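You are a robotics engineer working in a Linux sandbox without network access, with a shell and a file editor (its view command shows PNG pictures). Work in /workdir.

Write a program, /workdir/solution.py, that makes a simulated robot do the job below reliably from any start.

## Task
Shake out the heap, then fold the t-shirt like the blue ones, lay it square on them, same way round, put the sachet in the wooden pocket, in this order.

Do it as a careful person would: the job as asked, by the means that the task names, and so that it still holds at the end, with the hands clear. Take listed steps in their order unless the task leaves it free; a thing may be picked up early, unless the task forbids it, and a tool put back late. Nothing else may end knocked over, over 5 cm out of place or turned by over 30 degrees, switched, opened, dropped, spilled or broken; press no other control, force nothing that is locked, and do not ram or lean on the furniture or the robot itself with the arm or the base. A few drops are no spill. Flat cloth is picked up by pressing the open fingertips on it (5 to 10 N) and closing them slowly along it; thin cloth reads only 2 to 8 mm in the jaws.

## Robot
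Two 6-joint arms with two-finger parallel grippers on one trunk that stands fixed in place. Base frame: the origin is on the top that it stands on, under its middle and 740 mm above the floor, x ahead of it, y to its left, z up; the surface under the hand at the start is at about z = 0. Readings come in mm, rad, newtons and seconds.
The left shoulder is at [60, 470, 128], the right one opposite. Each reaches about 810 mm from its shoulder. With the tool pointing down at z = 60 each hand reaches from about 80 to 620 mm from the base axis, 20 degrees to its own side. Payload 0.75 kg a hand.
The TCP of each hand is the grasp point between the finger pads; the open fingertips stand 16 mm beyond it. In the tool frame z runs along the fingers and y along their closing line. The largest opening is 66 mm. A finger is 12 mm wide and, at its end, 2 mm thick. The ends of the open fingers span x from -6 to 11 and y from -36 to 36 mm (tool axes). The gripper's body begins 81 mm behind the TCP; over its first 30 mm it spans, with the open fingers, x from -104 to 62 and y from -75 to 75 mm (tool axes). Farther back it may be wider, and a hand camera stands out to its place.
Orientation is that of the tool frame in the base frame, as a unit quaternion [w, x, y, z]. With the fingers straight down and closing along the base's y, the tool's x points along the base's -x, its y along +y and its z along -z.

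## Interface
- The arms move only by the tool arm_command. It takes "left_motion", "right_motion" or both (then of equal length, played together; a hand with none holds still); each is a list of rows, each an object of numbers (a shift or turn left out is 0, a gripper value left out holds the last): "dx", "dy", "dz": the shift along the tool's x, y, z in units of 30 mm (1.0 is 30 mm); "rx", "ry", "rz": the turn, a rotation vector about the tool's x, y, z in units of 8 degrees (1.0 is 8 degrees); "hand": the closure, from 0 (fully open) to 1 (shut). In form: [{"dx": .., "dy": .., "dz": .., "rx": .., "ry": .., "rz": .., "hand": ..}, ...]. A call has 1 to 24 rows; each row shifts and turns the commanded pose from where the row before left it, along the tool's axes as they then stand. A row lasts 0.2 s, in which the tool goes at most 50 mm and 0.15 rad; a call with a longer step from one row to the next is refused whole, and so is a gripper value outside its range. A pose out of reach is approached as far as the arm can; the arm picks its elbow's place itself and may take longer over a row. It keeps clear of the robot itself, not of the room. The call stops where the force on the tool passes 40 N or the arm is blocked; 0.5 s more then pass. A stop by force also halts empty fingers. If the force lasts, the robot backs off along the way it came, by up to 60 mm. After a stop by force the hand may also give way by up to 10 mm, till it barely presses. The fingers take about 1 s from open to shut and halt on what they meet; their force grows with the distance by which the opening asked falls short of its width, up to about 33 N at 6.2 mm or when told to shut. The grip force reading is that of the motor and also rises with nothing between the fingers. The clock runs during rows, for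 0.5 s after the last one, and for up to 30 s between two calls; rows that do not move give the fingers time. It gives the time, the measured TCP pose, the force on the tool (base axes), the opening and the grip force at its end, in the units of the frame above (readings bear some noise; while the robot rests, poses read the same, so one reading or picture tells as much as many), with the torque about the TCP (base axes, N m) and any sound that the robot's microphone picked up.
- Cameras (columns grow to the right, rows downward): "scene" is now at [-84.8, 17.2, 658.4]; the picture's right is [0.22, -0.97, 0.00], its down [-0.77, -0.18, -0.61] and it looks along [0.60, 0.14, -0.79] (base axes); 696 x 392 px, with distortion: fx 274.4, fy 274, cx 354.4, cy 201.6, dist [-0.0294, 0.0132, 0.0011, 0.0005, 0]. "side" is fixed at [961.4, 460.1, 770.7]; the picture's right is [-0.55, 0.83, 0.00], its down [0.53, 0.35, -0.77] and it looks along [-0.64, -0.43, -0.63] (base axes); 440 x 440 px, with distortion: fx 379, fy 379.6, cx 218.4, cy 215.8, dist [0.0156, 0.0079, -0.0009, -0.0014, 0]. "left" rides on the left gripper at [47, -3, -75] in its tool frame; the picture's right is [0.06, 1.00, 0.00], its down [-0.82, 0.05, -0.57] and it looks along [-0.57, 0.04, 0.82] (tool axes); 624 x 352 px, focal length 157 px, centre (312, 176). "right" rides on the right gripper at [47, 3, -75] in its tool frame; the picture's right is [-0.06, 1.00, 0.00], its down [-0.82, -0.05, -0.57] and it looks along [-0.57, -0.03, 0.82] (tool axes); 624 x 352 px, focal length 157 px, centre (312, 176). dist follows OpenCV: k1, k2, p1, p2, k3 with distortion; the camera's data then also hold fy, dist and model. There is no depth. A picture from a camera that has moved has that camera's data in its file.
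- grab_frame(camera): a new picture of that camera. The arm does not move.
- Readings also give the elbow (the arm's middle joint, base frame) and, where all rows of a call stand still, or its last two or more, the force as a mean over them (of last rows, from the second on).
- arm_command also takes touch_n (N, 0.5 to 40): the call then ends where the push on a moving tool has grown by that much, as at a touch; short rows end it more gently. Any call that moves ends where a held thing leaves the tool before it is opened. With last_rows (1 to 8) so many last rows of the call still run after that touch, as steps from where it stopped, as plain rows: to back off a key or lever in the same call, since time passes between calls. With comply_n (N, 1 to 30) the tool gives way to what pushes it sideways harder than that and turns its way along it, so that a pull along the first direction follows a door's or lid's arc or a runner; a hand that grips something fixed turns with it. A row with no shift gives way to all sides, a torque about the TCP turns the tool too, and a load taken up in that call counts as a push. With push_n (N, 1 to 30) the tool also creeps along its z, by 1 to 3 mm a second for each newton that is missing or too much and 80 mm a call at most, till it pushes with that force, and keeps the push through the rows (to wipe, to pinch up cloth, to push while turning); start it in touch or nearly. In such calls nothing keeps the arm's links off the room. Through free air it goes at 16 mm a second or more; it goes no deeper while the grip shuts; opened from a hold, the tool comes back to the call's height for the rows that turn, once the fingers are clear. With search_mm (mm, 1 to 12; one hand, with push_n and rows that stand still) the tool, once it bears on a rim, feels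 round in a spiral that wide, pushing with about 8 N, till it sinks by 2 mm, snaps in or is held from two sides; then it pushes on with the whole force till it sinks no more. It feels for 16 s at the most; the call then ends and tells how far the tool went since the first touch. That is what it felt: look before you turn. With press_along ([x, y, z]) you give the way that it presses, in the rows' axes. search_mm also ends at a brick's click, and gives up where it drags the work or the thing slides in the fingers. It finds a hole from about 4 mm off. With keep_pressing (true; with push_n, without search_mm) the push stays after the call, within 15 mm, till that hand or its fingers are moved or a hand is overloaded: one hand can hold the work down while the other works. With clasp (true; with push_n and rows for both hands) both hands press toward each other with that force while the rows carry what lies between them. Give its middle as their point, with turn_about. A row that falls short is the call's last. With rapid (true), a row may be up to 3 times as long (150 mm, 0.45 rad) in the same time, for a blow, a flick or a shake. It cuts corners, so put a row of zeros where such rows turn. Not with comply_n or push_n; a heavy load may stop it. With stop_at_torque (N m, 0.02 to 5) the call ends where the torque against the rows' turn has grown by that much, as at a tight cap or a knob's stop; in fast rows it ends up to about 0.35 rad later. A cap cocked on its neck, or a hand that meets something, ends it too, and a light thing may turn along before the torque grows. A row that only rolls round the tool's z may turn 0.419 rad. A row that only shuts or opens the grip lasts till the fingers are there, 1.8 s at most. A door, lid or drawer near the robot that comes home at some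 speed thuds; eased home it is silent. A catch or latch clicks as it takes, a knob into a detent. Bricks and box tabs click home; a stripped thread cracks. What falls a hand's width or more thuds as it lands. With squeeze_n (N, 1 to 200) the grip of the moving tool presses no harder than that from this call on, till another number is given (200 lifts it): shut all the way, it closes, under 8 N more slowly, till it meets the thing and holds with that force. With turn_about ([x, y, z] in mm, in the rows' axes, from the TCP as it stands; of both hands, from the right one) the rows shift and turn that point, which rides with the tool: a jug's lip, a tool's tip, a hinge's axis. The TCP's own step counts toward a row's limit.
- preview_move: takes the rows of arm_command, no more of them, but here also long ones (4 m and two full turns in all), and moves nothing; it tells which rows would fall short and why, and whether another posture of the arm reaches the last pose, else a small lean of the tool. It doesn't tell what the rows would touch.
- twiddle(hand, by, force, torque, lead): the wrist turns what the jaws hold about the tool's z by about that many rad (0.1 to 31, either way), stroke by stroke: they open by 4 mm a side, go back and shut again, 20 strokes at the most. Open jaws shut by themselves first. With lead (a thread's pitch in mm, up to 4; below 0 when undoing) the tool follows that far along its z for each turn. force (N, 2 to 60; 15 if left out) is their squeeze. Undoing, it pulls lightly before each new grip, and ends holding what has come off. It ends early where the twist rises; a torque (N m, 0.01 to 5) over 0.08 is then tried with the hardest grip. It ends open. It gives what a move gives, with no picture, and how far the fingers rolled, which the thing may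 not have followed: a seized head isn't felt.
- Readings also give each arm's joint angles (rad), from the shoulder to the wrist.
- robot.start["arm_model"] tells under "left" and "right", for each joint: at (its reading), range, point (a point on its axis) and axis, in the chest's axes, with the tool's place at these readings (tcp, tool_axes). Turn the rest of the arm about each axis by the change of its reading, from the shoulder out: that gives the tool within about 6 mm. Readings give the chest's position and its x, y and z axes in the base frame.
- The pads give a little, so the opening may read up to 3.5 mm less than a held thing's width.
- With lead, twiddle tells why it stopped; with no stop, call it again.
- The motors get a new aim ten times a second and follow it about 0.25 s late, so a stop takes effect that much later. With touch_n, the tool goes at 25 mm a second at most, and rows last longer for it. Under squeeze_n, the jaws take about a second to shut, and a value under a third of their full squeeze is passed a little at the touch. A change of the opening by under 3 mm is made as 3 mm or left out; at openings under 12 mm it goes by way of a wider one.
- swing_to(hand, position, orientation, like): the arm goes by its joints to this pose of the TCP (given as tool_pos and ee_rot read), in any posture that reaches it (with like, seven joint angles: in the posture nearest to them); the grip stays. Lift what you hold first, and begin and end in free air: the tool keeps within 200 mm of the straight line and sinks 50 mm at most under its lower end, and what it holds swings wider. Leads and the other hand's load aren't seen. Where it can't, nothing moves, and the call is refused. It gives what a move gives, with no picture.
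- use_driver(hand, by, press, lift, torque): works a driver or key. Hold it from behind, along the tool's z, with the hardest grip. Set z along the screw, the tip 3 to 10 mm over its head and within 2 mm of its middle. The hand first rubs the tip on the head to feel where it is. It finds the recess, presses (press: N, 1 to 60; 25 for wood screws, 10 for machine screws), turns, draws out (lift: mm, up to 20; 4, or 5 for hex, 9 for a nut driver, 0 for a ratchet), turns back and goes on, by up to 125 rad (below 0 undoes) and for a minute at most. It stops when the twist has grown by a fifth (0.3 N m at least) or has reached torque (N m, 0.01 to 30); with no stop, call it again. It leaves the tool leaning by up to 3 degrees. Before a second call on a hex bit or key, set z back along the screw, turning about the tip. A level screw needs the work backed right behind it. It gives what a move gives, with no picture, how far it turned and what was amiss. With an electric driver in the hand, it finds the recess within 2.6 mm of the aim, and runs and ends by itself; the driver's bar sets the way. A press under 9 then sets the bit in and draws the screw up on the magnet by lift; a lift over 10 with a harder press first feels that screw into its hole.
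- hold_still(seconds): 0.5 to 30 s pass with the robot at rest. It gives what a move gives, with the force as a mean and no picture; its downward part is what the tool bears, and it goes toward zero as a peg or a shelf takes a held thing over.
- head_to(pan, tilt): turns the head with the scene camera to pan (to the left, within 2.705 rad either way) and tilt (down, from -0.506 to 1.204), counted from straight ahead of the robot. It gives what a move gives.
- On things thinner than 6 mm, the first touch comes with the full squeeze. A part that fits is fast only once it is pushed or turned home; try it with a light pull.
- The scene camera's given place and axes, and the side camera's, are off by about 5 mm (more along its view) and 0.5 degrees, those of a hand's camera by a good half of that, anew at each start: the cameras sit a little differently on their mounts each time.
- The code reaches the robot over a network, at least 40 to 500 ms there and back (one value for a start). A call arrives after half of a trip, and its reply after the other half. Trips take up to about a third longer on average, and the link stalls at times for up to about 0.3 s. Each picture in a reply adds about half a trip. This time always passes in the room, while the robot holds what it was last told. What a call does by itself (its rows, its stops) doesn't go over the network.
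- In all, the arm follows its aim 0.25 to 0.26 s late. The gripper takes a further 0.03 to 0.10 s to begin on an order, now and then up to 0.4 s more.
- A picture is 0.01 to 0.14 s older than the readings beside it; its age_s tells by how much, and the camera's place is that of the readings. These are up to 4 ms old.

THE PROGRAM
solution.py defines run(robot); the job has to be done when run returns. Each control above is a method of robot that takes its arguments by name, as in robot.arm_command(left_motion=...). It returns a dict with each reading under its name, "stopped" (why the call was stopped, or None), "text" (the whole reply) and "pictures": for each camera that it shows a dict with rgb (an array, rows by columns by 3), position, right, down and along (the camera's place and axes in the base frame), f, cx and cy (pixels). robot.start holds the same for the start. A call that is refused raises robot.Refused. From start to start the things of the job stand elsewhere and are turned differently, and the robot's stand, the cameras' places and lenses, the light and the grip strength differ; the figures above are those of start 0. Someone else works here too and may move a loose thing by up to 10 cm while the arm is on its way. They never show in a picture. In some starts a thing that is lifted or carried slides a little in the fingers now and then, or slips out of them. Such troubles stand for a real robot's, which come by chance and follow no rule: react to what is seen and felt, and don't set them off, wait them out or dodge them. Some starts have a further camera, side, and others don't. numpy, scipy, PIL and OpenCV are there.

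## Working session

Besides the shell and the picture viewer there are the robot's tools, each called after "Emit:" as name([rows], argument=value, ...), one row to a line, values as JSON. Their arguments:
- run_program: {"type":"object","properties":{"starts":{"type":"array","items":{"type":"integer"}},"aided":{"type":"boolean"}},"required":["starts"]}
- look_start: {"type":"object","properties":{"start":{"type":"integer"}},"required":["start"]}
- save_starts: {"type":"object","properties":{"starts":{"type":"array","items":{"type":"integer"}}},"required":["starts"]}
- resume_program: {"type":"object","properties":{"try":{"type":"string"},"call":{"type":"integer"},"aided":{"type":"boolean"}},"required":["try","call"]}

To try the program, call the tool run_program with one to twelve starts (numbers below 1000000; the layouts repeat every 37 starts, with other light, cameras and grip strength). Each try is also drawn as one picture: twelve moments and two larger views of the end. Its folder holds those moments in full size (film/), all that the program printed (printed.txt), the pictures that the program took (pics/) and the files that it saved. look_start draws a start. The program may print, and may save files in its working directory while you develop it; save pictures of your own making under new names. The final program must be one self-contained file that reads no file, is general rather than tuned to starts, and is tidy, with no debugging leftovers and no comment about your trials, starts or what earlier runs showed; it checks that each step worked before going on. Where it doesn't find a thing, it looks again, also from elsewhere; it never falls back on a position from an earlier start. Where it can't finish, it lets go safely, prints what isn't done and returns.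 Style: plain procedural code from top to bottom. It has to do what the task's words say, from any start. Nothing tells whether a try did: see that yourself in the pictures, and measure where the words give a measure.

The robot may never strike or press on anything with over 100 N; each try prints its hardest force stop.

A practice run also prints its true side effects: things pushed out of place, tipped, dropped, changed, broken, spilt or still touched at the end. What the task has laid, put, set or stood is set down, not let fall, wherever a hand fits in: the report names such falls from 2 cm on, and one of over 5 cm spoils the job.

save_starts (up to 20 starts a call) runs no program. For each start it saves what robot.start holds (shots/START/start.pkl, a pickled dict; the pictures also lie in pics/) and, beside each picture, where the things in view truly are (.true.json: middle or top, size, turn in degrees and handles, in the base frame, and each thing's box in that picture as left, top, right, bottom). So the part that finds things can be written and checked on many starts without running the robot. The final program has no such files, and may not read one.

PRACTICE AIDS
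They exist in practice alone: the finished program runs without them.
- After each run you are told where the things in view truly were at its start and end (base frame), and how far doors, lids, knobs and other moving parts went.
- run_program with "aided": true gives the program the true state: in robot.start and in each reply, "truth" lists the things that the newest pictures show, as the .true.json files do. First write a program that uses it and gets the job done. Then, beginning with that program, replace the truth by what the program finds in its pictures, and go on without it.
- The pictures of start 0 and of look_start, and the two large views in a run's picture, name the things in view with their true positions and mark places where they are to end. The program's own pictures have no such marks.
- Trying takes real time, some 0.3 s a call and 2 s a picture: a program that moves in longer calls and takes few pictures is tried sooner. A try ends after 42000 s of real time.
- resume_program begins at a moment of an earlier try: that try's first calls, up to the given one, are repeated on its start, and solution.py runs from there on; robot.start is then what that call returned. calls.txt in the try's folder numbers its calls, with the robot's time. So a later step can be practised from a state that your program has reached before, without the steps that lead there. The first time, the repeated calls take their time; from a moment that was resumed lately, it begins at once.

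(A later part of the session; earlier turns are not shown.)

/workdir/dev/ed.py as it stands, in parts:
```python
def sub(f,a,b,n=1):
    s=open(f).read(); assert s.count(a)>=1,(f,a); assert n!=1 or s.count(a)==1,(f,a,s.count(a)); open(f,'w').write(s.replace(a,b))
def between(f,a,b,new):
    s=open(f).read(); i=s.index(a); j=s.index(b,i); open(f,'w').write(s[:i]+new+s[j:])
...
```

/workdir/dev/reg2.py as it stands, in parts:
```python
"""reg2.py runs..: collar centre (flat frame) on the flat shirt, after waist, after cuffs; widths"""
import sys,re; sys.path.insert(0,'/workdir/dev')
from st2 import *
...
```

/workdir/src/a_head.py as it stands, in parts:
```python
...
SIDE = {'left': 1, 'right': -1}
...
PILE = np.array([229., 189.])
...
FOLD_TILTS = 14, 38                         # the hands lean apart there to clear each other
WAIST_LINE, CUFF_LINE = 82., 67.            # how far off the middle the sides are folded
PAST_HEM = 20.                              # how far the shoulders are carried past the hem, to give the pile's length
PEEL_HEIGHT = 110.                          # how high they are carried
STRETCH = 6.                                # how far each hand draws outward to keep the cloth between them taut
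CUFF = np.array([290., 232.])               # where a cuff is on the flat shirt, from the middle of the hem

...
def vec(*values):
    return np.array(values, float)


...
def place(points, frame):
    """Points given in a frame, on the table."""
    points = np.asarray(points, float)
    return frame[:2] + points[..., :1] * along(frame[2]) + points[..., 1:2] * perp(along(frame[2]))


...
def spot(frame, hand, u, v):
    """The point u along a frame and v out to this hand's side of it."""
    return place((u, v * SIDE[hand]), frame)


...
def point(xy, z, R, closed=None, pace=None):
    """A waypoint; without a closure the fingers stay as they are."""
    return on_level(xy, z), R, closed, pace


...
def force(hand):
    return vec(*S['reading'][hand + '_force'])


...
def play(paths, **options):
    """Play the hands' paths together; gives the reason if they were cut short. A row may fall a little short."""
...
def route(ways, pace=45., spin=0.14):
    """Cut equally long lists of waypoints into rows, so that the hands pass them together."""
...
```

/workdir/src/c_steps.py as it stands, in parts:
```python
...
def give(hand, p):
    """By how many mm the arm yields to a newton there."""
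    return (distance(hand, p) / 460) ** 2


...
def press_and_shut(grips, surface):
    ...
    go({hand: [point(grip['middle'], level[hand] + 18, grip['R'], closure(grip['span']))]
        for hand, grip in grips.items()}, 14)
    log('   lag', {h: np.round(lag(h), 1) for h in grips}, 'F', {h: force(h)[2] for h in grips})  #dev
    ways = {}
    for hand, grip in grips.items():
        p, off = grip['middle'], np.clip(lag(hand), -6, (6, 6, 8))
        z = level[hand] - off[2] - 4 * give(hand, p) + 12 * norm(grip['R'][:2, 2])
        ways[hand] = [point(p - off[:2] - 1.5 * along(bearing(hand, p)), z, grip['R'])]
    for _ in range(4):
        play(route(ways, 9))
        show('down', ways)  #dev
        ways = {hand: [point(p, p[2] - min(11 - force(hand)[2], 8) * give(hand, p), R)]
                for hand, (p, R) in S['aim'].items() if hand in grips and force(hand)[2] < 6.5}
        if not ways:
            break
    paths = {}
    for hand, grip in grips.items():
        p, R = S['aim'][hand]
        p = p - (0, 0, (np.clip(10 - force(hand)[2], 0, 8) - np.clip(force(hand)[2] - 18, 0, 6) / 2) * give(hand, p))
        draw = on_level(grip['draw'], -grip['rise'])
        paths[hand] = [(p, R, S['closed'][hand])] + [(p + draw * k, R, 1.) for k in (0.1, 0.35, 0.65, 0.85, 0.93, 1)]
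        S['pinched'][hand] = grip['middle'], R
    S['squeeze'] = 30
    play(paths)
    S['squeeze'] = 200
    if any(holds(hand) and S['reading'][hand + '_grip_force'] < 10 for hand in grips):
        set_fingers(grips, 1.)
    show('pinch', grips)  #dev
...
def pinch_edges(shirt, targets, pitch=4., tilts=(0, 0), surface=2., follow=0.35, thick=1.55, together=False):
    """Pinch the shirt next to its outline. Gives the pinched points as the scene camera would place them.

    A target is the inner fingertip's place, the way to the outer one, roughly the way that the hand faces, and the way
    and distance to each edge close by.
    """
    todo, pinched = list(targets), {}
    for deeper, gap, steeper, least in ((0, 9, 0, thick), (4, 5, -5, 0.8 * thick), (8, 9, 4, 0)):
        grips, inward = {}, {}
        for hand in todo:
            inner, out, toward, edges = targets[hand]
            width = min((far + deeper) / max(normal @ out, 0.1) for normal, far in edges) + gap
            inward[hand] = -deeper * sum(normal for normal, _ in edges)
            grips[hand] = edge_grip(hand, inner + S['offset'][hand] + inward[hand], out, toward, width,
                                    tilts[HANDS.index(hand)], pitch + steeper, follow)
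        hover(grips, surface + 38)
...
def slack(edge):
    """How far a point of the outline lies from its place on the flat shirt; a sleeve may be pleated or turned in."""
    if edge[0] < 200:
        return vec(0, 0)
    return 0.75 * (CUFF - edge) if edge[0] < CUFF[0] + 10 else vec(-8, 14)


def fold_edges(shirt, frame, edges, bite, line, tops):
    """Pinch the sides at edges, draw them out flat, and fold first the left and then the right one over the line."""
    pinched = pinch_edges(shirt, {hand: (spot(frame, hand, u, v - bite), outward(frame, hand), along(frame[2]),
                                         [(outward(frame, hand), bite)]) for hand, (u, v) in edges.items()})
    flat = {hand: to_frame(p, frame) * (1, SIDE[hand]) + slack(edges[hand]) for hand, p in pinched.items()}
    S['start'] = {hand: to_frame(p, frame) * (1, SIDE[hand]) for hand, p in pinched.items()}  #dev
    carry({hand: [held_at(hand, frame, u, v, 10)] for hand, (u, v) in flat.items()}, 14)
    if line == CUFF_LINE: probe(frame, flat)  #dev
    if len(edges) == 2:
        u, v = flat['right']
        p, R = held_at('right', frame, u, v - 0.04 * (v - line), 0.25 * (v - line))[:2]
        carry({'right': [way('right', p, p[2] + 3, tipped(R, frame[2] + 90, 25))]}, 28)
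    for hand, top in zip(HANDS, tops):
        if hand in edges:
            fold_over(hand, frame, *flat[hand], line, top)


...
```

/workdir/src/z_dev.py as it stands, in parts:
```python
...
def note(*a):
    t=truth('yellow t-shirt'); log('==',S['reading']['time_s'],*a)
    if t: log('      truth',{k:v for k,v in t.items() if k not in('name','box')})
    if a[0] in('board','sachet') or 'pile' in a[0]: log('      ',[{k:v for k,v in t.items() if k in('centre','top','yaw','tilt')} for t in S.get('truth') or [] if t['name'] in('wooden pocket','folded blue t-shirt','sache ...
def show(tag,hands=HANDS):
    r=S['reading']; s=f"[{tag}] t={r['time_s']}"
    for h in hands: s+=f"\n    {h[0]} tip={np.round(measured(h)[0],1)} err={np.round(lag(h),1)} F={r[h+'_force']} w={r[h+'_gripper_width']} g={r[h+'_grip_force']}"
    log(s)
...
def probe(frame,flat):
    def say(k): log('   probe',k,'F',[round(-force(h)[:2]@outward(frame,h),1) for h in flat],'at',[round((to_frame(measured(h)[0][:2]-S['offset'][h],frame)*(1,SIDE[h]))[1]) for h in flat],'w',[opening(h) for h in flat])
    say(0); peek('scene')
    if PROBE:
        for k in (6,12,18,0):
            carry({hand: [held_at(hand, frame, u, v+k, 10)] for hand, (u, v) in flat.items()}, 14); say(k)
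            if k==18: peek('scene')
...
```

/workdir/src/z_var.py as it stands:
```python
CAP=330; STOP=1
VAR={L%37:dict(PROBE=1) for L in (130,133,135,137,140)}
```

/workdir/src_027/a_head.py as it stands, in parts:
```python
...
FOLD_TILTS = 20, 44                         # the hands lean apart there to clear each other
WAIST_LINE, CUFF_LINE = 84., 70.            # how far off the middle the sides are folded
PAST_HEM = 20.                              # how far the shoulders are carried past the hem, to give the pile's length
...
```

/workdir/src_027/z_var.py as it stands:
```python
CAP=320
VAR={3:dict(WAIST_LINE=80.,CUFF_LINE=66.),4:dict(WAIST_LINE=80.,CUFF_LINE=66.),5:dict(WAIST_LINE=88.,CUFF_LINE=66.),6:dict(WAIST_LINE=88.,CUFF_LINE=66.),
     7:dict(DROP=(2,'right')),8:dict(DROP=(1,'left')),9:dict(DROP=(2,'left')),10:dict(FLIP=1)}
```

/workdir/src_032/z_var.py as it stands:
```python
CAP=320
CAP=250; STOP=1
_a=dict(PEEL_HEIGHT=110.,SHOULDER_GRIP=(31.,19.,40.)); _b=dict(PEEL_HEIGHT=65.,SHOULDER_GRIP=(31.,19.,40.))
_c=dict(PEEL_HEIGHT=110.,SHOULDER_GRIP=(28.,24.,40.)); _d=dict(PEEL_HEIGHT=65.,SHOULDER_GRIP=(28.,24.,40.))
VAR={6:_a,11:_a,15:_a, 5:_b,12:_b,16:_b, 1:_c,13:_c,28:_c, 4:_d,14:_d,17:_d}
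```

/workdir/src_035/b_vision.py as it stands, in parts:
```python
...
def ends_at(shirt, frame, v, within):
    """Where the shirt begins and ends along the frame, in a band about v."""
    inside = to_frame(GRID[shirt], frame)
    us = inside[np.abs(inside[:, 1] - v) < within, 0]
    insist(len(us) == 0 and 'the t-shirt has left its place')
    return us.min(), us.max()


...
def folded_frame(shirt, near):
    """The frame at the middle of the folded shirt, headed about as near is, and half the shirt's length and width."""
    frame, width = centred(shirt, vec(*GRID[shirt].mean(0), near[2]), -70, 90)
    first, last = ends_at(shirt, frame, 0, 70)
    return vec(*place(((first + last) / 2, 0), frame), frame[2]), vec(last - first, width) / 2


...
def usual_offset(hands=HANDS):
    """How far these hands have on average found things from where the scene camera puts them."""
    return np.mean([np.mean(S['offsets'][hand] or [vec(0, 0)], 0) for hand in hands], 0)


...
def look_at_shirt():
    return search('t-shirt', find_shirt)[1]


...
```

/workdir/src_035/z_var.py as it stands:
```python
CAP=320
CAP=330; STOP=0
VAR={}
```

```bash
cd /workdir && sed -n 400,760p src/c_steps.py; cat src/z_dev.py
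```

```text
    u = np.mean([ends_at(shirt, frame, v, 10)[0] for v in (-60, 60)])
    left, right = (np.mean([reach_at(half_outline(shirt, frame, hand), u + k) for k in (20, 35, 50)]) for hand in HANDS)
    return vec(u, (left - right) / 2)


def fold_shoulders(shirt, frame):
    """Pinch both shoulders, draw the shirt clear of the robot's post, and carry them over the hem."""
    hem = hem_middle(shirt, frame)
    drag = vec(np.clip(207 - place(hem, frame)[0], 0, 100), 0)
    pinched = pinch_edges(shirt, end_corners(shirt, frame, 1, SHOULDER_GRIP), 7., (24, 24), 3., 0.4, 1.85)
    start = {hand: to_frame(p, frame) for hand, p in pinched.items()}
    first, half = dict(S['aim']), (start['left'] - start['right'])[1] / 2 + STRETCH
    shoulders = (start['left'] + start['right']) / 2 + drag

    def arc(angles, hem):
        lower = vec(*place(hem, frame), frame[2] + heading(shoulders - hem))
        ways = {hand: [] for hand in HANDS}
        for hand, tilt in zip(HANDS, near_tilts(frame)):
            p0 = place(start[hand] + drag + (8, STRETCH * SIDE[hand]), frame) + S['offset'][hand]
            p1 = spot(lower, hand, -PAST_HEM, half) + usual_offset([hand])
            last = laying(hand, lower, SHOULDER_GRIP[2], tilt + 9, 22)
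            for angle in angles:
                back, up = along(angle)
                R = tipped(blend(first[hand][1], last, (1 - back) / 2), frame[2] - 90 * SIDE[hand], 12 * up)
                ways[hand].append(way(hand, p0 + (p1 - p0) * (1 - back) / 2, 14 + min(165 * up, PEEL_HEIGHT), R, None,
                                      30 if 0 < angle < 165 else 20))
        carry(ways)

    log('   hem', np.round(hem), 'drag', np.round(drag), start, half)  #dev
    arc((0, 25, 50, 75), hem + drag)
    shirt = find_shirt(picture('scene'))
    insist(shirt is None and 'the t-shirt has left its place')
    log('   hem now', np.round(hem_middle(shirt, frame))); peek('side')  #dev
    arc((95, 115, 135, 155, 170, 180), np.clip(hem_middle(shirt, frame), hem + drag - 40, hem + drag + 40))
    show('landed'); peek('side')  #dev
    let_go(HANDS, 24, {hand: 22 * along(frame[2] + (180 - SHOULDER_GRIP[2]) * SIDE[hand]) for hand in HANDS})


def fold_in_half(shirt, frame):
    """Gives the folded shirt's mask and frame."""
    for _ in range(3):
        frame = centred(shirt, vec(*GRID[shirt].mean(0), frame[2]), -185, 170)[0]
        note('strip', np.round(frame, 1), np.round(ends_at(shirt, frame, 0, 80)), [(u, *(round(reach_at(half_outline(shirt, frame, h), u - 210)) for h in HANDS)) for u in range(20, 400, 40)])  #dev
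        try:
            fold_shoulders(shirt, frame)
        except RuntimeError:
            mishap()  #dev
            put_back()
        shirt = look_at_shirt()
        lengths = [np.ptp(ends_at(shirt, frame, v, 10)) for v in (-55, 55)]
        note('packet', np.round(lengths), np.round(ends_at(shirt, frame, 0, 70)))  #dev
        if all(-25 < length - PILE[0] < 55 for length in lengths):
            return shirt, folded_frame(shirt, frame)[0]
        insist(min(lengths) < 350 and 'the t-shirt is folded askew')
    raise RuntimeError('the shoulders do not stay on the hem')


# Moving the board

def work_place(board, shirt):
    """A free place for the board at which both hands reach the pile."""
    off_shirt, on_table = clearance(shirt), -clearance(S['table'])
    rim = np.array([p for k in np.linspace(-1, 1, 8) for s in (-1, 1) for p in ((k, s), (s, k))])
    rim = rim * BOARD / 2 + (BOARD_MIDDLE, 0)
    spots = np.array([(x, y) for x in range(120, 330, 10) for y in range(100, 460, 10)], float)

    def lack(distances, least):
        return np.maximum(least - distances.min(1), 0)

    best = (np.inf,)
    for turn in range(-50, 11, 5):
        edge = spots[:, None] + place(rim, vec(0, 0, turn))
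        grips = spots[:, None] + place([(40, FOLD_SPAN), (40, -FOLD_SPAN), (305, -FOLD_SPAN)], vec(0, 0, turn))
        cost = 6 * (lack(sample(off_shirt, edge), 35) + lack(sample(on_table, edge), -10)
                    + lack(distance('left', edge), 135) + lack(norm(edge, axis=-1), 80))
        cost += 3 * lack(distance('left', grips[:, :1]), 235)
        cost += np.maximum(distance('right', grips[:, 1:]) - (740, 710), 0).sum(1)
        cost += 0.04 * norm(spots - board[:2], axis=1) + 0.3 * abs(turn - board[2]) + 0.4 * abs(turn + 10)
        if cost.min() < best[0]:
            best = cost.min(), vec(*spots[cost.argmin()], turn)
    log('   work place', best)  #dev
    return best[1]


def is_at(board, goal, within):
    return norm(board[:2] - goal[:2]) < within and abs(board[2] - goal[2]) < 0.4 * within


def past_the_foot(board):
    """The board's frame, moved away from the left arm's foot if it is too close to that."""
    foot = to_frame(SHOULDER['left'], board) - (BOARD_MIDDLE, 0)
    gap = np.clip(foot, -BOARD / 2, BOARD / 2) - foot
    return vec(*place(unit(gap) * max(135 - norm(gap), 0), board), board[2])


def slide_board(board, goal, within):
    """Take the board by the side wall of its pocket and slide it to goal."""
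    wall = (-4, -61)
    p = place(wall, board) + usual_offset()
    R = leaning('left', [on_level(p, 10)], board[2])
    go({'left': [way('left', p, 150, R, closure(50), FAST), way('left', p, 52, R)]})
    seen = match_board(hand_picture('left'), board, -1)
    log('   board', np.round(board, 1), 'by hand', seen if seen is None else np.round(seen, 1))  #dev
    if seen is None:
        doubt('board', board)
        seen = board + on_level(usual_offset(), 0)
    off = np.clip(lag('left'), -8, 8)
    p = place(wall, seen) - 0.6 * off[:2]
    R = leaning('left', [on_level(p, 10)], seen[2])
    go({'left': [point(p, 36, R), point(p, 14 - off[2], R, None, 15)]})
    S['squeeze'] = 40
    set_fingers(['left'], 1., 5)
    show('wall', ['left'])  #dev
    insist(not 3 < opening('left') < 13 and 'the fingers have missed the pocket')
    shift, z, target = aim('left')[:2] - place(wall, board), aim('left')[2] + 6, goal
    for _ in range(3):
        stations = [*map(past_the_foot, np.linspace(S['board'], target, 2 + int(norm(target - S['board']) / 34))[1:-1]),
                    target]
        go({'left': [way('left', place(wall, at) + shift, z, rotation((0, 0, np.radians(at[2] - board[2]))) @ R)
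                     for at in stations]}, 18, 0.05)
        S['board'] = target
        found = find_board(picture('scene'), goal)
        log('   at', found, 'goal', goal)  #dev
        if found is None or is_at(found, goal, 0.6 * within):
            break
        target = target + np.clip(goal - found, (-25, -25, -12), (25, 25, 12))


def bring_board(goal, within):
    for tries_left in range(4, -1, -1):
        board = look_at_board()
        note('board', np.round(board, 1), 'goal', np.round(goal, 1))  #dev
        if is_at(board, goal, within):
            return board
        insist(not tries_left and 'the board does not go to its place')
        with suppress(RuntimeError):
            slide_board(board, goal, within)
        S['squeeze'] = 200
        let_go(['left'], max(26, opening('left')))


# Laying the folded shirt on the pile

def lead_fold(frame, level, grips, *stations):
    """Lead the held fold through stations: how far ahead of and above its place on a shirt at frame, and the pace."""
    turn = rotation((0, 0, np.radians(frame[2])))
    carry({hand: [way(hand, place(grip + (u, 0), frame), level + z, turn @ R, None, pace) for u, z, pace in stations]
           for hand, (grip, R) in grips.items()})
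    log('   lag', {h: np.round(lag(h)) for h in HANDS}, 'w', [opening(h) for h in HANDS], 'T', round((force('right') - force('left'))[1] / 2, 1))  #dev


def pinch_fold(frame):
    """Pinch all layers at the last fold. Gives the shirt's frame, half its size, and the pinched points."""
    S['offset'] = {hand: usual_offset([hand]) for hand in HANDS}
    for tries_left in (2, 1, 0):
        shirt = search('t-shirt', lambda cam: find_shirt(cam, 20))[1]
        frame, half = folded_frame(shirt, frame)
        ahead, targets = along(frame[2]), {}
        for hand in HANDS:
            u = ends_at(shirt, frame, FOLD_SPAN * SIDE[hand], 5)[1] - FOLD_BITE
            targets[hand] = spot(frame, hand, u, FOLD_SPAN), ahead, -outward(frame, hand), [(ahead, FOLD_BITE)]
        try:
            return frame, half, pinch_edges(shirt, targets, 8., FOLD_TILTS, 6., thick=3.4, together=True)
        except RuntimeError as trouble:
            mishap()  #dev
            put_back()
            insist(not tries_left and trouble)


def lift_by_fold(frame):
    """Lift the shirt by its last fold. Gives the hands' poses in the shirt's frame, and the way down.

    The way down leads from where the shirt hangs over its collar's place to where it lies drawn out.
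    """
    frame, half, pinched = pinch_fold(frame)
    log('   half', np.round(half), 'frame', np.round(frame, 1), 'grips', {h: np.round(to_frame(p, frame)) for h, p in pinched.items()}); peek('side')  #dev
    shift = np.mean([measured(hand)[0][:2] - pinched[hand] for hand in HANDS], 0)
    frame = frame + on_level(shift, 0)
    grips = {hand: (to_frame(measured(hand)[0], frame) + (0, STRETCH * SIDE[hand]),
                    rotation((0, 0, -np.radians(frame[2]))) @ S['aim'][hand][1]) for hand in HANDS}
    long = 2 * half[0] - FOLD_BITE + 8
    lead_fold(frame, 0, grips, (-4, 35, 20), (-25, 90, 28), (-65, 150, 30), (-110, long, 30),
              (-125, PILE_TOP + long + 25, 30))
    peek('side')  #dev
    return grips, [(-long - 22, long + 22, 30), (-long - 5, long - 12, 20), (45 - long, long - 45, 28),
                   (105 - long, long - 95, 28), (-45, 55, 28), (-12, 30, 20), (0, 18, 12)]


def make_room(frame):
    """Move the folded shirt to the right, out of the board's way. Gives its new frame."""
    goal = vec(290, -70, 0)
    grips, down = lift_by_fold(frame)
    lead_fold(goal, 0, grips, *down, (0, 14, 10))
    let_go(HANDS, 28, dict.fromkeys(HANDS, vec(18, 0)))
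    return goal


def lay_on_pile(pile, frame):
    """Lift the folded shirt by its fold, set its collar on the pile's near end and draw it out over the pile."""
    goal = pile + on_level(usual_offset(), 0)
    grips, down = lift_by_fold(frame)
    for tries_left in (2, 1, 0):
        log('   hang pile', np.round(pile, 1), 'goal', np.round(goal, 1))  #dev
        lead_fold(goal, PILE_TOP, grips, down[0])
        peek('side')  #dev
        lead_fold(goal, PILE_TOP, grips, *down[1:])
        off = off_pile(picture('scene'), pile)
        show('set'); log('   off', np.round(off)); peek('side')  #dev
        laid, goal = goal, vec(*place(-off, goal), goal[2])
        if not tries_left or (off[0] < 7 and abs(off[1]) < 9):
            break
        lead_fold(laid, PILE_TOP, grips, *down[4:1:-1], np.add(down[0], (22, 0, 0)))
    lead_fold(goal, PILE_TOP, grips, (0, 14, 10))
    peek('scene')  #dev
    let_go(HANDS, 28, dict.fromkeys(HANDS, 18 * along(pile[2])))


def lies_square(pile):
    """Whether the shirt's four edges are those of the pile."""
    shirt = search('t-shirt', lambda cam: find_shirt(cam, PILE_TOP + 14))[1]
    sides = [side_line(half_outline(shirt, pile, hand), -60, 85) @ (1, u) for hand in HANDS for u in (-60, 85)]
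    off = np.r_[np.abs(ends_at(shirt, pile, 0, 70)) - PILE[0] / 2, np.array(sides) - PILE[1] / 2]
    note('on pile: near far left left right right', np.round(off))  #dev
    peek('side')  #dev
    return np.abs(off).max() < 25


def fold_onto_pile():
    """Gives whether the shirt has come to lie square on the pile."""
    shirt, frame = shake_out()
    shirt = fold_in_sides(shirt, frame)
    shirt, frame = fold_in_half(shirt, frame)
    if frame[1] > 10:
        frame, shirt = make_room(frame), look_at_shirt()
    S['home'] = look_at_board()
    board = bring_board(work_place(S['home'], shirt), 22)
    pile = search('pile', lambda cam: find_pile(cam, board))[1]
    lay_on_pile(pile, frame)
    return lies_square(pile)


def return_board():
    if S['home'] is not None:
        bring_board(S['home'], 14)
        S['home'] = None


# The sachet

def take_sachet(hand, sachet, level):
    """Grip the sachet across its width. Gives how high the fingertips are over what it lies on."""
    head = max(sachet[2] + vec(-180, 0, 180), key=lambda a: along(a) @ along(0.6 * bearing(hand, sachet)))
    p = sachet[:2] + 22 * along(head)
    R = leaning(hand, [on_level(p, 0), on_level(p, 60)], head)
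    go({hand: [way(hand, p, 150, R, 0., FAST), way(hand, p, level + 62, R)]})
    seen = find_sachet(hand_picture(hand), around(sachet, 140))
    log('   sachet', np.round(sachet), 'by hand', seen if seen is None else np.round(seen))  #dev
    if seen is None:
        doubt('sachet', sachet)
        seen = sachet + on_level(usual_offset(), 0)
    R = leaning(hand, [on_level(seen, 0), on_level(seen, 60)], head + (seen[2] - head + 90) % 180 - 90)
    go({hand: [point(seen, level + 34, R)]})
    off = np.clip(lag(hand), -9, 9)
    go({hand: [point(seen[:2] - off[:2], level + 7 - off[2], R)]}, 16)
    S['squeeze'] = 9
    set_fingers([hand], 1., 2)
    show('sachet', [hand])  #dev
    insist(not 15 < opening(hand) < 50 and 'the fingers have missed the sachet')
    return measured(hand)[0][2] - level


def set_down(hand, p, R, z):
    """Lower the held sachet till it touches, which is when the fingertips are at about z, and let go."""
    carry({hand: [way(hand, p, z + 12, R)]}, 14)
    play(route({hand: [way(hand, p, z - lag(hand)[2] - 8, R)]}, 3), touch_n=5)
    show('set down', [hand])  #dev
    set_fingers([hand], closure(opening(hand) + 12), 3)
    go({hand: [raised(hand, aim(hand)[2] + 35, 20), raised(hand, 160, FAST), parked(hand)]})


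def hand_across(height):
    """Carry the sachet low over the table to where the left hand reaches it."""
    z, middle = aim('right')[2] + 16, vec(265, 15)
    carry({'right': [raised('right', z, 15), way('right', middle, z, facing(0))]}, 36)
    set_down('right', middle, facing(0), height)


def put_in_pocket(board, height):
    """Carry the sachet in from the side, just over the rim, and lower it where the hand's camera sees the pocket."""
    R, z = leaning('left', [on_level(board, 10)], board[2] - 90), height + 41

    def beside(v, level, pace=None):
        return way('left', place((-5, v), board), level, R, None, pace)

    carry({'left': [raised('left', z - 20, 15), beside(-230, z - 8), beside(-165, z)]}, 36)
    high = z - np.clip(lag('left')[2], -12, 0)
    carry({'left': [beside(-140, high, 15), beside(40, high)]}, 36)
    seen = match_board(hand_picture('left'), board, 1)
    log('   pocket', np.round(board, 1), 'by hand', seen if seen is None else np.round(seen, 1))  #dev
    seen = board + on_level(usual_offset(), 0) if seen is None else seen
    R = leaning('left', [on_level(seen, 10)], seen[2] - 90)
    carry({'left': [way('left', seen, z - 4, R)]}, 20)
    set_down('left', seen[:2] - np.clip(lag('left')[:2], -8, 8), R, POCKET_FLOOR + height)


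def stow_sachet():
    for moves_left in range(7, -1, -1):
        board = look_at_board()
        sachet = search('sachet', lambda cam: find_sachet(cam, grown(S['table'], 10)))[1]
        u, v = to_frame(sachet, board)
        note('sachet', np.round(sachet), 'in pocket frame', round(u), round(v))  #dev
        if abs(u) < 34 and abs(v) < 70:
            return
        insist(not moves_left and 'the sachet does not get into the pocket')
        hand = 'left' if distance('left', sachet) < 570 else 'right'
        height = 0
        try:
            height = take_sachet(hand, sachet, BOARD_TOP if -45 < u < 60 and abs(v) < BOARD[1] / 2 else 0)
            if hand == 'left':
                put_in_pocket(board, height)
            else:
                hand_across(height)
        except RuntimeError:
            mishap()  #dev
            if holds(hand):
                play(route({hand: [way(hand, aim(hand), height + 2, S['aim'][hand][1])]}, 7))
            let_go([hand], FULL_OPENING)


# The job

def run(robot):
    S.update(robot=robot, reading=robot.start, view=None, board=None, home=None, squeeze=200, pinched={},
             adrift=set(), doubts=[],
             told=dict.fromkeys(HANDS, 200), closed=dict.fromkeys(HANDS, 0.),
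             offset={hand: vec(0, 0) for hand in HANDS}, offsets={hand: [] for hand in HANDS})
    S['aim'] = {hand: measured(hand) for hand in HANDS}
    todo = ['fold the t-shirt and lay it on the pile', 'put the sachet in the pocket']
    try:
        park(HANDS)
        S['table'] = search('table', find_table)[1]
        look_at_board()
        for tries_left in (1, 0):
            try:
                if not fold_onto_pile():
                    print('Not done: the t-shirt is on the pile, but its edges are not square with it.')
                break
            except RuntimeError as trouble:
                mishap()  #dev
                put_down()
                return_board()
                insist(not tries_left and trouble)
        todo[0] = 'slide the board back to its place'
        return_board()
        del todo[0]
        stow_sachet()
    except (RuntimeError, robot.Refused) as trouble:
        mishap()  #dev
        S['aim'] = {hand: measured(hand) for hand in HANDS}
        put_down()
        print(f'Not done: {"; ".join(todo)}. Reason: {trouble}.')


# ---- development harness
import traceback
def log(*a):
    with open('log.txt','a') as f: print(*a,file=f)
def truth(name):
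    for t in S.get('truth') or []:
        if t['name']==name: return t
def note(*a):
    t=truth('yellow t-shirt'); log('==',S['reading']['time_s'],*a)
    if t: log('      truth',{k:v for k,v in t.items() if k not in('name','box')})
    if a[0] in('board','sachet') or 'pile' in a[0]: log('      ',[{k:v for k,v in t.items() if k in('centre','top','yaw','tilt')} for t in S.get('truth') or [] if t['name'] in('wooden pocket','folded blue t-shirt','sachet')])
def show(tag,hands=HANDS):
    r=S['reading']; s=f"[{tag}] t={r['time_s']}"
    for h in hands: s+=f"\n    {h[0]} tip={np.round(measured(h)[0],1)} err={np.round(lag(h),1)} F={r[h+'_force']} w={r[h+'_gripper_width']} g={r[h+'_grip_force']}"
    log(s)
def mishap(): log('   MISHAP',traceback.format_exc().strip().splitlines()[-1]); show('mishap')
def picture(camera):
    r=S['robot'].grab_frame(camera=camera)
    if camera=='scene' and 'truth' in r: S['truth']=r['truth']
    return r['pictures'][camera]
def peek(*cams):
    for c in cams:
        try: picture(c)
        except Exception: pass
    t=truth('yellow t-shirt')
    if 'scene' in cams and t: log('      truth',{k:v for k,v in t.items() if k not in('name','box')})
import contextlib
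@contextlib.contextmanager
def suppress(e):
    try: yield
    except e: mishap()
PROBE=0
def probe(frame,flat):
    def say(k): log('   probe',k,'F',[round(-force(h)[:2]@outward(frame,h),1) for h in flat],'at',[round((to_frame(measured(h)[0][:2]-S['offset'][h],frame)*(1,SIDE[h]))[1]) for h in flat],'w',[opening(h) for h in flat])
    say(0); peek('scene')
    if PROBE:
        for k in (6,12,18,0):
            carry({hand: [held_at(hand, frame, u, v+k, 10)] for hand, (u, v) in flat.items()}, 14); say(k)
            if k==18: peek('scene')
class TimeUp(Exception): pass
_play=play
def play(paths,**o):
    if S['reading']['time_s']>S.get('cap',CAP): raise TimeUp
    return _play(paths,**o)
DROP=None; FLIP=0; STOP=0
_shake,_sp,_lc,_ls=shake,shows_print,lay_crosswise,lies_square
def shake(n):
    S['shakes']=S.get('shakes',0)+1
    if DROP and S['shakes']==DROP[0]: set_fingers([DROP[1]],0.6); log('forced drop'); raise RuntimeError('dropped')
    _shake(n)
def shows_print(cam,shirt): return True if FLIP and not S.get('flipped') else _sp(cam,shirt)
def lay_crosswise(*a): S['flipped']=1; return _lc(*a)
def lies_square(pile):
    r=_ls(pile)
    if DROP or FLIP or STOP: S['cap']=0
    return r
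_run=run
def run(robot):
    S['truth']=robot.start.get('truth'); t=truth('linen board')
    if t:
        L=min(LAY,key=lambda s:np.hypot(LAY[s][0]-t['centre'][0],LAY[s][1]-t['centre'][1])); globals().update(VAR.get(L,{})); log('layout',L,VAR.get(L))
    try: _run(robot); log('end',S['reading']['time_s'])
    except Exception: log(traceback.format_exc())
LAY={0: [430.0, 389.0], 1: [390.0, 378.0], 2: [362.0, 382.0], 3: [398.0, 306.0], 4: [390.0, 335.0], 5: [521.0, 327.0], 6: [340.0, 332.0], 7: [446.0, 345.0], 8: [475.0, 417.0], 9: [381.0, 461.0], 10: [445.0, 367.0], 11: [350.0, 351.0], 12: [352.0, 303.0], 13: [479.0, 438.0], 14: [393.0, 304.0], 15: [398.0, 337.0], 16: [359.0, 315.0], 17: [386.0, 348.0], 18: [506.0, 386.0], 19: [415.0, 345.0], 20: [465.0, 420.0], 21: [333.0, 342.0], 22: [432.0, 388.0], 23: [361.0, 385.0], 24: [339.0, 331.0], 25: [391.0, 446.0], 26: [469.0, 281.0], 27: [503.0, 453.0], 28: [487.0, 424.0], 29: [444.0, 427.0], 30: [627.0, 325.0], 31: [400.0, 372.0], 32: [416.0, 384.0], 33: [345.0, 322.0], 34: [356.0, 302.0], 35: [359.0, 483.0], 36: [378.0, 336.0]}
```

```bash
cd /workdir && cat dev/ed.py && cp -r src src_036 && cat > /tmp/e1.py <<'EOF'
import sys; sys.path.insert(0,'/workdir/dev')
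from ed import *
sub(A,"WAIST_LINE, CUFF_LINE = 82., 67. ","WAIST_LINE, CUFF_LINE = 84., 70. ")
sub(A,"PAST_HEM = 20.                              # how far the shoulders are carried past the hem, to give the pile's length",
      "LANDING = np.array([-20., 5.])              # where the shoulders are set down, from the middle of the hem")
sub(C,"p1 = spot(lower, hand, -PAST_HEM, half) + usual_offset([hand])","p1 = place(LANDING + (0, half * SIDE[hand]), lower) + usual_offset([hand])")
sub(C,"""        shirt = look_at_shirt()
        lengths = [np.ptp(ends_at(shirt, frame, v, 10)) for v in (-55, 55)]
        note('packet', np.round(lengths), np.round(ends_at(shirt, frame, 0, 70)))  #dev
        if all(-25 < length - PILE[0] < 55 for length in lengths):
            return shirt, folded_frame(shirt, frame)[0]
""","""        shirt = look_at_shirt()
        packet = folded_frame(shirt, frame)[0]
        lengths = [np.ptp(ends_at(shirt, packet, v, 10)) for v in (-50, 50)]
        note('packet', np.round(lengths), np.round(ends_at(shirt, packet, 0, 70)))  #dev
        if all(-25 < length - PILE[0] < 55 for length in lengths):
            return shirt, packet
""")
sub(C,"""    if line == CUFF_LINE: probe(frame, flat)  #dev
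""","")
EOF
python3 /tmp/e1.py; cat dev/fstat.py; ls runs | tail -14
```

```text
def sub(f,a,b,n=1):
    s=open(f).read(); assert s.count(a)>=1,(f,a); assert n!=1 or s.count(a)==1,(f,a,s.count(a)); open(f,'w').write(s.replace(a,b))
def between(f,a,b,new):
    s=open(f).read(); i=s.index(a); j=s.index(b,i); open(f,'w').write(s[:i]+new+s[j:])
A,B,C,Z='/workdir/src/a_head.py','/workdir/src/b_vision.py','/workdir/src/c_steps.py','/workdir/src/z_dev.py'
import re,sys,numpy as np,collections
SH={'l':np.array([60,470]),'r':np.array([60,-470])}
R=[];K=[]
for r in sys.argv[1:]:
    L=open(r+'/log.txt').read().splitlines(); stage='?'; hist={'l':[],'r':[]}
    for i,l in enumerate(L):
        if l.startswith('=='):
            for k,v in(('shake out','heap'),('sides waist','waist'),('sides cuff','cuff'),('strip','shoulder'),('board','fold'),('packet','fold')):
                if k in l: stage=v
        if 'match' in l and stage=='heap': stage='hem'
        if l.startswith('[down]') or l.startswith('[pinch]'):
            for k in(1,2):
                m=re.match(r'\s+([lr]) tip=\[([^\]]*)\] err=\[([^\]]*)\] F=\[([^\]]*)\] w=([\d.]+)',L[i+k]) if i+k<len(L) else None
                if not m: break
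                h=m[1]; p=np.array(m[2].split(),float); e=np.array(m[3].split(),float); F=np.array(m[4].split(','),float); d=np.linalg.norm(p[:2]-SH[h])
                if l.startswith('[down]'):
                    if hist[h]: K.append((stage,d,(p[2]-e[2])-hist[h][-1][0],F[2]-hist[h][-1][1],hist[h][-1][1]))
                    hist[h].append((p[2]-e[2],F[2]))
                else:
                    R.append((stage,d,hist[h][-1][1],F[2],np.linalg.norm(F),float(m[5]),len(hist[h]),r,h)); hist[h]=[]
for s in('heap','hem','waist','cuff','shoulder','fold'):
    v=np.array([x[1:7] for x in R if x[0]==s]); k=np.array([x[1:] for x in K if x[0]==s])
    print(s,len(v),'dist',np.percentile(v[:,0],[5,50,95]).round(),'Fdown',np.percentile(v[:,1],[5,50,95,100]).round(),'Fpinch',np.percentile(v[:,2],[5,50,95,100]).round(),'|F|',np.percentile(v[:,3],[50,95,100]).round(),'step',np.median(k[:,1]).round(1),'dF',np.percentile(k[:,2],[10,50,90]).round())
    for a,b in((0,9),(9,13),(13,17),(17,99)):
        w=v[(v[:,1]>=a)&(v[:,1]<b),4]
        if len(w): print('     Fdown',a,b,'n',len(w),'w med',np.median(w),'poor',(w<1.5).sum())
k=np.array([x[1:] for x in K if x[0] in('hem','waist','cuff','shoulder')])
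for a,b in((250,340),(340,400),(400,470),(470,550),(550,750)):
    q=k[(k[:,0]>=a)&(k[:,0]<b)]; print(a,b,len(q),'step',np.median(q[:,1]).round(1),'F after',np.percentile(q[:,2]+q[:,3],[10,50,90,100]).round())
035_start140
035_start178
036_start129
036_start130
036_start131
036_start132
036_start133
036_start134
036_start135
036_start136
036_start137
036_start138
036_start140
036_start178
```

```bash
cd /workdir/runs && python3 ../dev/fstat.py 035_* 036_* ; grep -n -B14 -A12 "STOPPED" 036_start138/log.txt | head -80; grep -h "hardest\|force stop" 03[56]_*/printed.txt | head -30
```

```text
heap 59 dist [388. 477. 722.] Fdown [ 8. 11. 14. 18.] Fpinch [ 7. 11. 14. 16.] |F| [13. 16. 19.] step -6.8 dF [ 5.  7. 10.]
     Fdown 0 9 n 6 w med 4.35 poor 0
     Fdown 9 13 n 47 w med 3.0 poor 2
     Fdown 13 17 n 5 w med 2.5 poor 0
     Fdown 17 99 n 1 w med 2.5 poor 0
hem 52 dist [456. 516. 560.] Fdown [ 8. 15. 21. 22.] Fpinch [ 7. 10. 13. 14.] |F| [12. 15. 16.] step -9.2 dF [ 6. 14. 18.]
     Fdown 0 9 n 9 w med 2.4 poor 0
     Fdown 9 13 n 12 w med 2.2 poor 0
     Fdown 13 17 n 12 w med 2.4 poor 0
     Fdown 17 99 n 19 w med 2.4 poor 0
waist 52 dist [280. 346. 416.] Fdown [10. 16. 22. 25.] Fpinch [10. 13. 19. 21.] |F| [15. 21. 23.] step -3.2 dF [ 9. 14. 19.]
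     Fdown 0 9 n 2 w med 2.05 poor 0
     Fdown 9 13 n 12 w med 2.0 poor 1
     Fdown 13 17 n 20 w med 2.2 poor 0
     Fdown 17 99 n 18 w med 2.2 poor 1
cuff 52 dist [387. 445. 493.] Fdown [ 8. 12. 19. 21.] Fpinch [ 7. 10. 15. 15.] |F| [12. 17. 18.] step -6.6 dF [ 8. 13. 17.]
     Fdown 0 9 n 8 w med 1.9 poor 0
     Fdown 9 13 n 20 w med 2.2 poor 0
     Fdown 13 17 n 16 w med 2.0 poor 1
     Fdown 17 99 n 8 w med 1.95 poor 1
shoulder 57 dist [563. 613. 686.] Fdown [ 8. 13. 20. 20.] Fpinch [10. 13. 16. 16.] |F| [16. 18. 18.] step -11.8 dF [ 6. 11. 17.]
     Fdown 0 9 n 5 w med 2.6 poor 1
     Fdown 9 13 n 22 w med 3.0 poor 1
     Fdown 13 17 n 24 w med 2.6 poor 3
     Fdown 17 99 n 6 w med 2.7 poor 0
fold 54 dist [449. 523. 577.] Fdown [ 7. 10. 17. 20.] Fpinch [10. 14. 17. 19.] |F| [17. 19. 21.] step -8.1 dF [ 4.  7. 12.]
     Fdown 0 9 n 24 w med 6.699999999999999 poor 0
     Fdown 9 13 n 24 w med 6.8 poor 0
     Fdown 13 17 n 3 w med 6.1 poor 0
     Fdown 17 99 n 3 w med 7.2 poor 0
250 340 16 step -2.9 F after [12. 16. 22. 22.]
340 400 11 step -5.6 F after [14. 18. 21. 25.]
400 470 11 step -6.5 F after [12. 17. 19. 21.]
470 550 24 step -9.0 F after [11. 18. 21. 22.]
550 750 34 step -11.8 F after [11. 14. 20. 20.]
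65-   edge right 1.0 rely 1.0
66-   lag {'right': array([3.8, 3.1, 8.1])} F {'right': np.float64(2.5)}
67-[down] t=74.8
68-    r tip=[ 168.1 -191.4    1.7] err=[4.3 4.5 9.2] F=[0.3, -1.0, 12.9] w=24.4 g=0.0
69-[pinch] t=76.9
70-    r tip=[ 167.2 -185.3    1.6] err=[3.4 0.2 8.9] F=[-0.1, -6.4, 11.0] w=0.0 g=17.0
71-   MISSED ['right']
72-   match right [-10.  -2.] miss 0.035
73-   edge right 1.0 rely 1.0
74-   lag {'right': array([1.3, 0.1, 9. ])} F {'right': np.float64(2.3)}
75-[down] t=82.3
76-    r tip=[ 171.1 -192.8    3. ] err=[2.8 2.2 8.7] F=[0.2, 0.7, 2.2] w=33.0 g=0.1
77-[down] t=83.2
78-    r tip=[ 171.2 -192.3    2.7] err=[ 3.   2.7 11.7] F=[-2.1, -5.4, 22.5] w=34.0 g=2.1
79:   STOPPED 84.4 stopped in row 3 (right hand): the force on the tool passed its limit at 66 N (the readings are from after the stop); the commanded pose is now the measured one []
80-[pinch] t=85.6
81-    r tip=[ 170.7 -195.1    2.1] err=[ 0.3 -0.2  0.1] F=[0.5, 2.6, 1.7] w=2.3 g=24.2
82-   fold left [ 55. 144.] [ 55. 144.] 30
83-   fold right [ 55. 135.] [ 55. 135.] 39
84-   reset right [ 2. -0. -2.] [0.251, -0.911, 0.0, 2.115, 0.061, 1.606, -0.171]
85-== 100.9 sides waist {'left': array([55., 82.]), 'right': array([ 55., 102.])}
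86-      truth {'centre': [331.0, -48.0, 7.0], 'corners': [[110.0, 36.0, 2.0], [390.0, -263.0, 7.0], [543.0, -100.0, 2.0], [406.0, 174.0, 2.0]], 'top_z': 29.0, 'own_corners': [[117.0, -82.0, 16.0], [124.0, -23.0, 18.0], [407.0, 165.0, 7.0], [400.0, -245.0, 4.0]], 'lies_open': 0.75, 'neck': [534.0, -45.0, 3.0]}
87-== 100.9 sides cuff {'left': array([272., 212.]), 'right': array([264., 218.])}
88-      truth {'centre': [331.0, -48.0, 7.0], 'corners': [[110.0, 36.0, 2.0], [390.0, -263.0, 7.0], [543.0, -100.0, 2.0], [406.0, 174.0, 2.0]], 'top_z': 29.0, 'own_corners': [[117.0, -82.0, 16.0], [124.0, -23.0, 18.0], [407.0, 165.0, 7.0], [400.0, -245.0, 4.0]], 'lies_open': 0.75, 'neck': [534.0, -45.0, 3.0]}
89-   match left [-6. -6.] miss 0.014
90-   edge left -4.0 rely 1.0
91-   match right [-14.   2.] miss 0.035
```

```bash
cd /workdir && cat > /tmp/e2.py <<'EOF'
import sys; sys.path.insert(0,'/workdir/dev')
from ed import *
sub(A,"CUFF = np.array([290., 232.])","CUFF = np.array([284., 232.])")
sub(C,"if edge[0] < CUFF[0] + 10 else vec(-8, 14)","if edge[0] < CUFF[0] + 16 else vec(-12, 14)")
sub(C,"""    for _ in range(4):
        play(route(ways, 9))
        show('down', ways)  #dev
        ways = {hand: [point(p, p[2] - min(11 - force(hand)[2], 8) * give(hand, p), R)]
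""","""    for _ in range(5):
        play(route(ways, 9))
        show('down', ways)  #dev
        ways = {hand: [point(p, p[2] - min(9 - force(hand)[2], 6) * give(hand, p), R)]
""")
sub(C,"""        p = p - (0, 0, (np.clip(10 - force(hand)[2], 0, 8) - np.clip(force(hand)[2] - 18, 0, 6) / 2) * give(hand, p))
""","""        p = p - (0, 0, np.interp(force(hand)[2], (2, 10, 14, 24), (8, 0, 0, -5)) * give(hand, p))
""")
sub(C,"(8, 9, 4, 0)):","(8, 9, 3, 0)):")
between(Z,"PROBE=0","class TimeUp","")
EOF
python3 /tmp/e2.py; printf 'CAP=500; STOP=0\nVAR={}\n' > src/z_var.py; ./build.sh dev; K=unreach,STOP,MISHAP,Trace python3 dev/dry7.py 0 5 12 30 2>&1 | tail -20
```

```text
1617 /workdir/solution.py
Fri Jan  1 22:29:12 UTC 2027
== 0 t=213 ['put_in_pocket:213'] {'pile': (12, 'spread_heap', 8), 'table': (29, 'lift_by_fold', 131), 'pole': (47, 'fold_shoulders', 110), 'hands': (92, 'spread_heap', 12), 'hands:fold_edges': (67, 61), 'hands:fold_shoulders': (19, 100), 'hands:lift_by_fold': (27, 126), 'hands:lead_fold': (38, 132)}
== 5 t=213 ['put_in_pocket:213'] {'pile': (12, 'lift_by_fold', 132), 'table': (27, 'fold_shoulders', 103), 'pole': (44, 'fold_shoulders', 111), 'hands': (81, 'spread_heap', 12), 'hands:fold_edges': (67, 61), 'hands:fold_shoulders': (23, 101), 'hands:lift_by_fold': (27, 127), 'hands:lead_fold': (38, 133)}
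== 12 t=210 ['put_in_pocket:209'] {'pile': (13, 'lift_by_fold', 130), 'table': (27, 'fold_shoulders', 102), 'pole': (42, 'fold_shoulders', 110), 'hands': (79, 'spread_heap', 11), 'hands:fold_edges': (66, 61), 'hands:fold_shoulders': (23, 100), 'hands:lift_by_fold': (27, 125), 'hands:lead_fold': (39, 131)}
== 30 t=237 ['put_in_pocket:237'] {'pile': (16, 'lift_by_fold', 150), 'table': (27, 'lift_by_fold', 120), 'pole': (26, 'fold_shoulders', 111), 'hands': (110, 'spread_heap', 11), 'hands:fold_edges': (49, 84), 'hands:fold_shoulders': (15, 101), 'hands:lift_by_fold': (27, 115), 'hands:lead_fold': (39, 153)}
```

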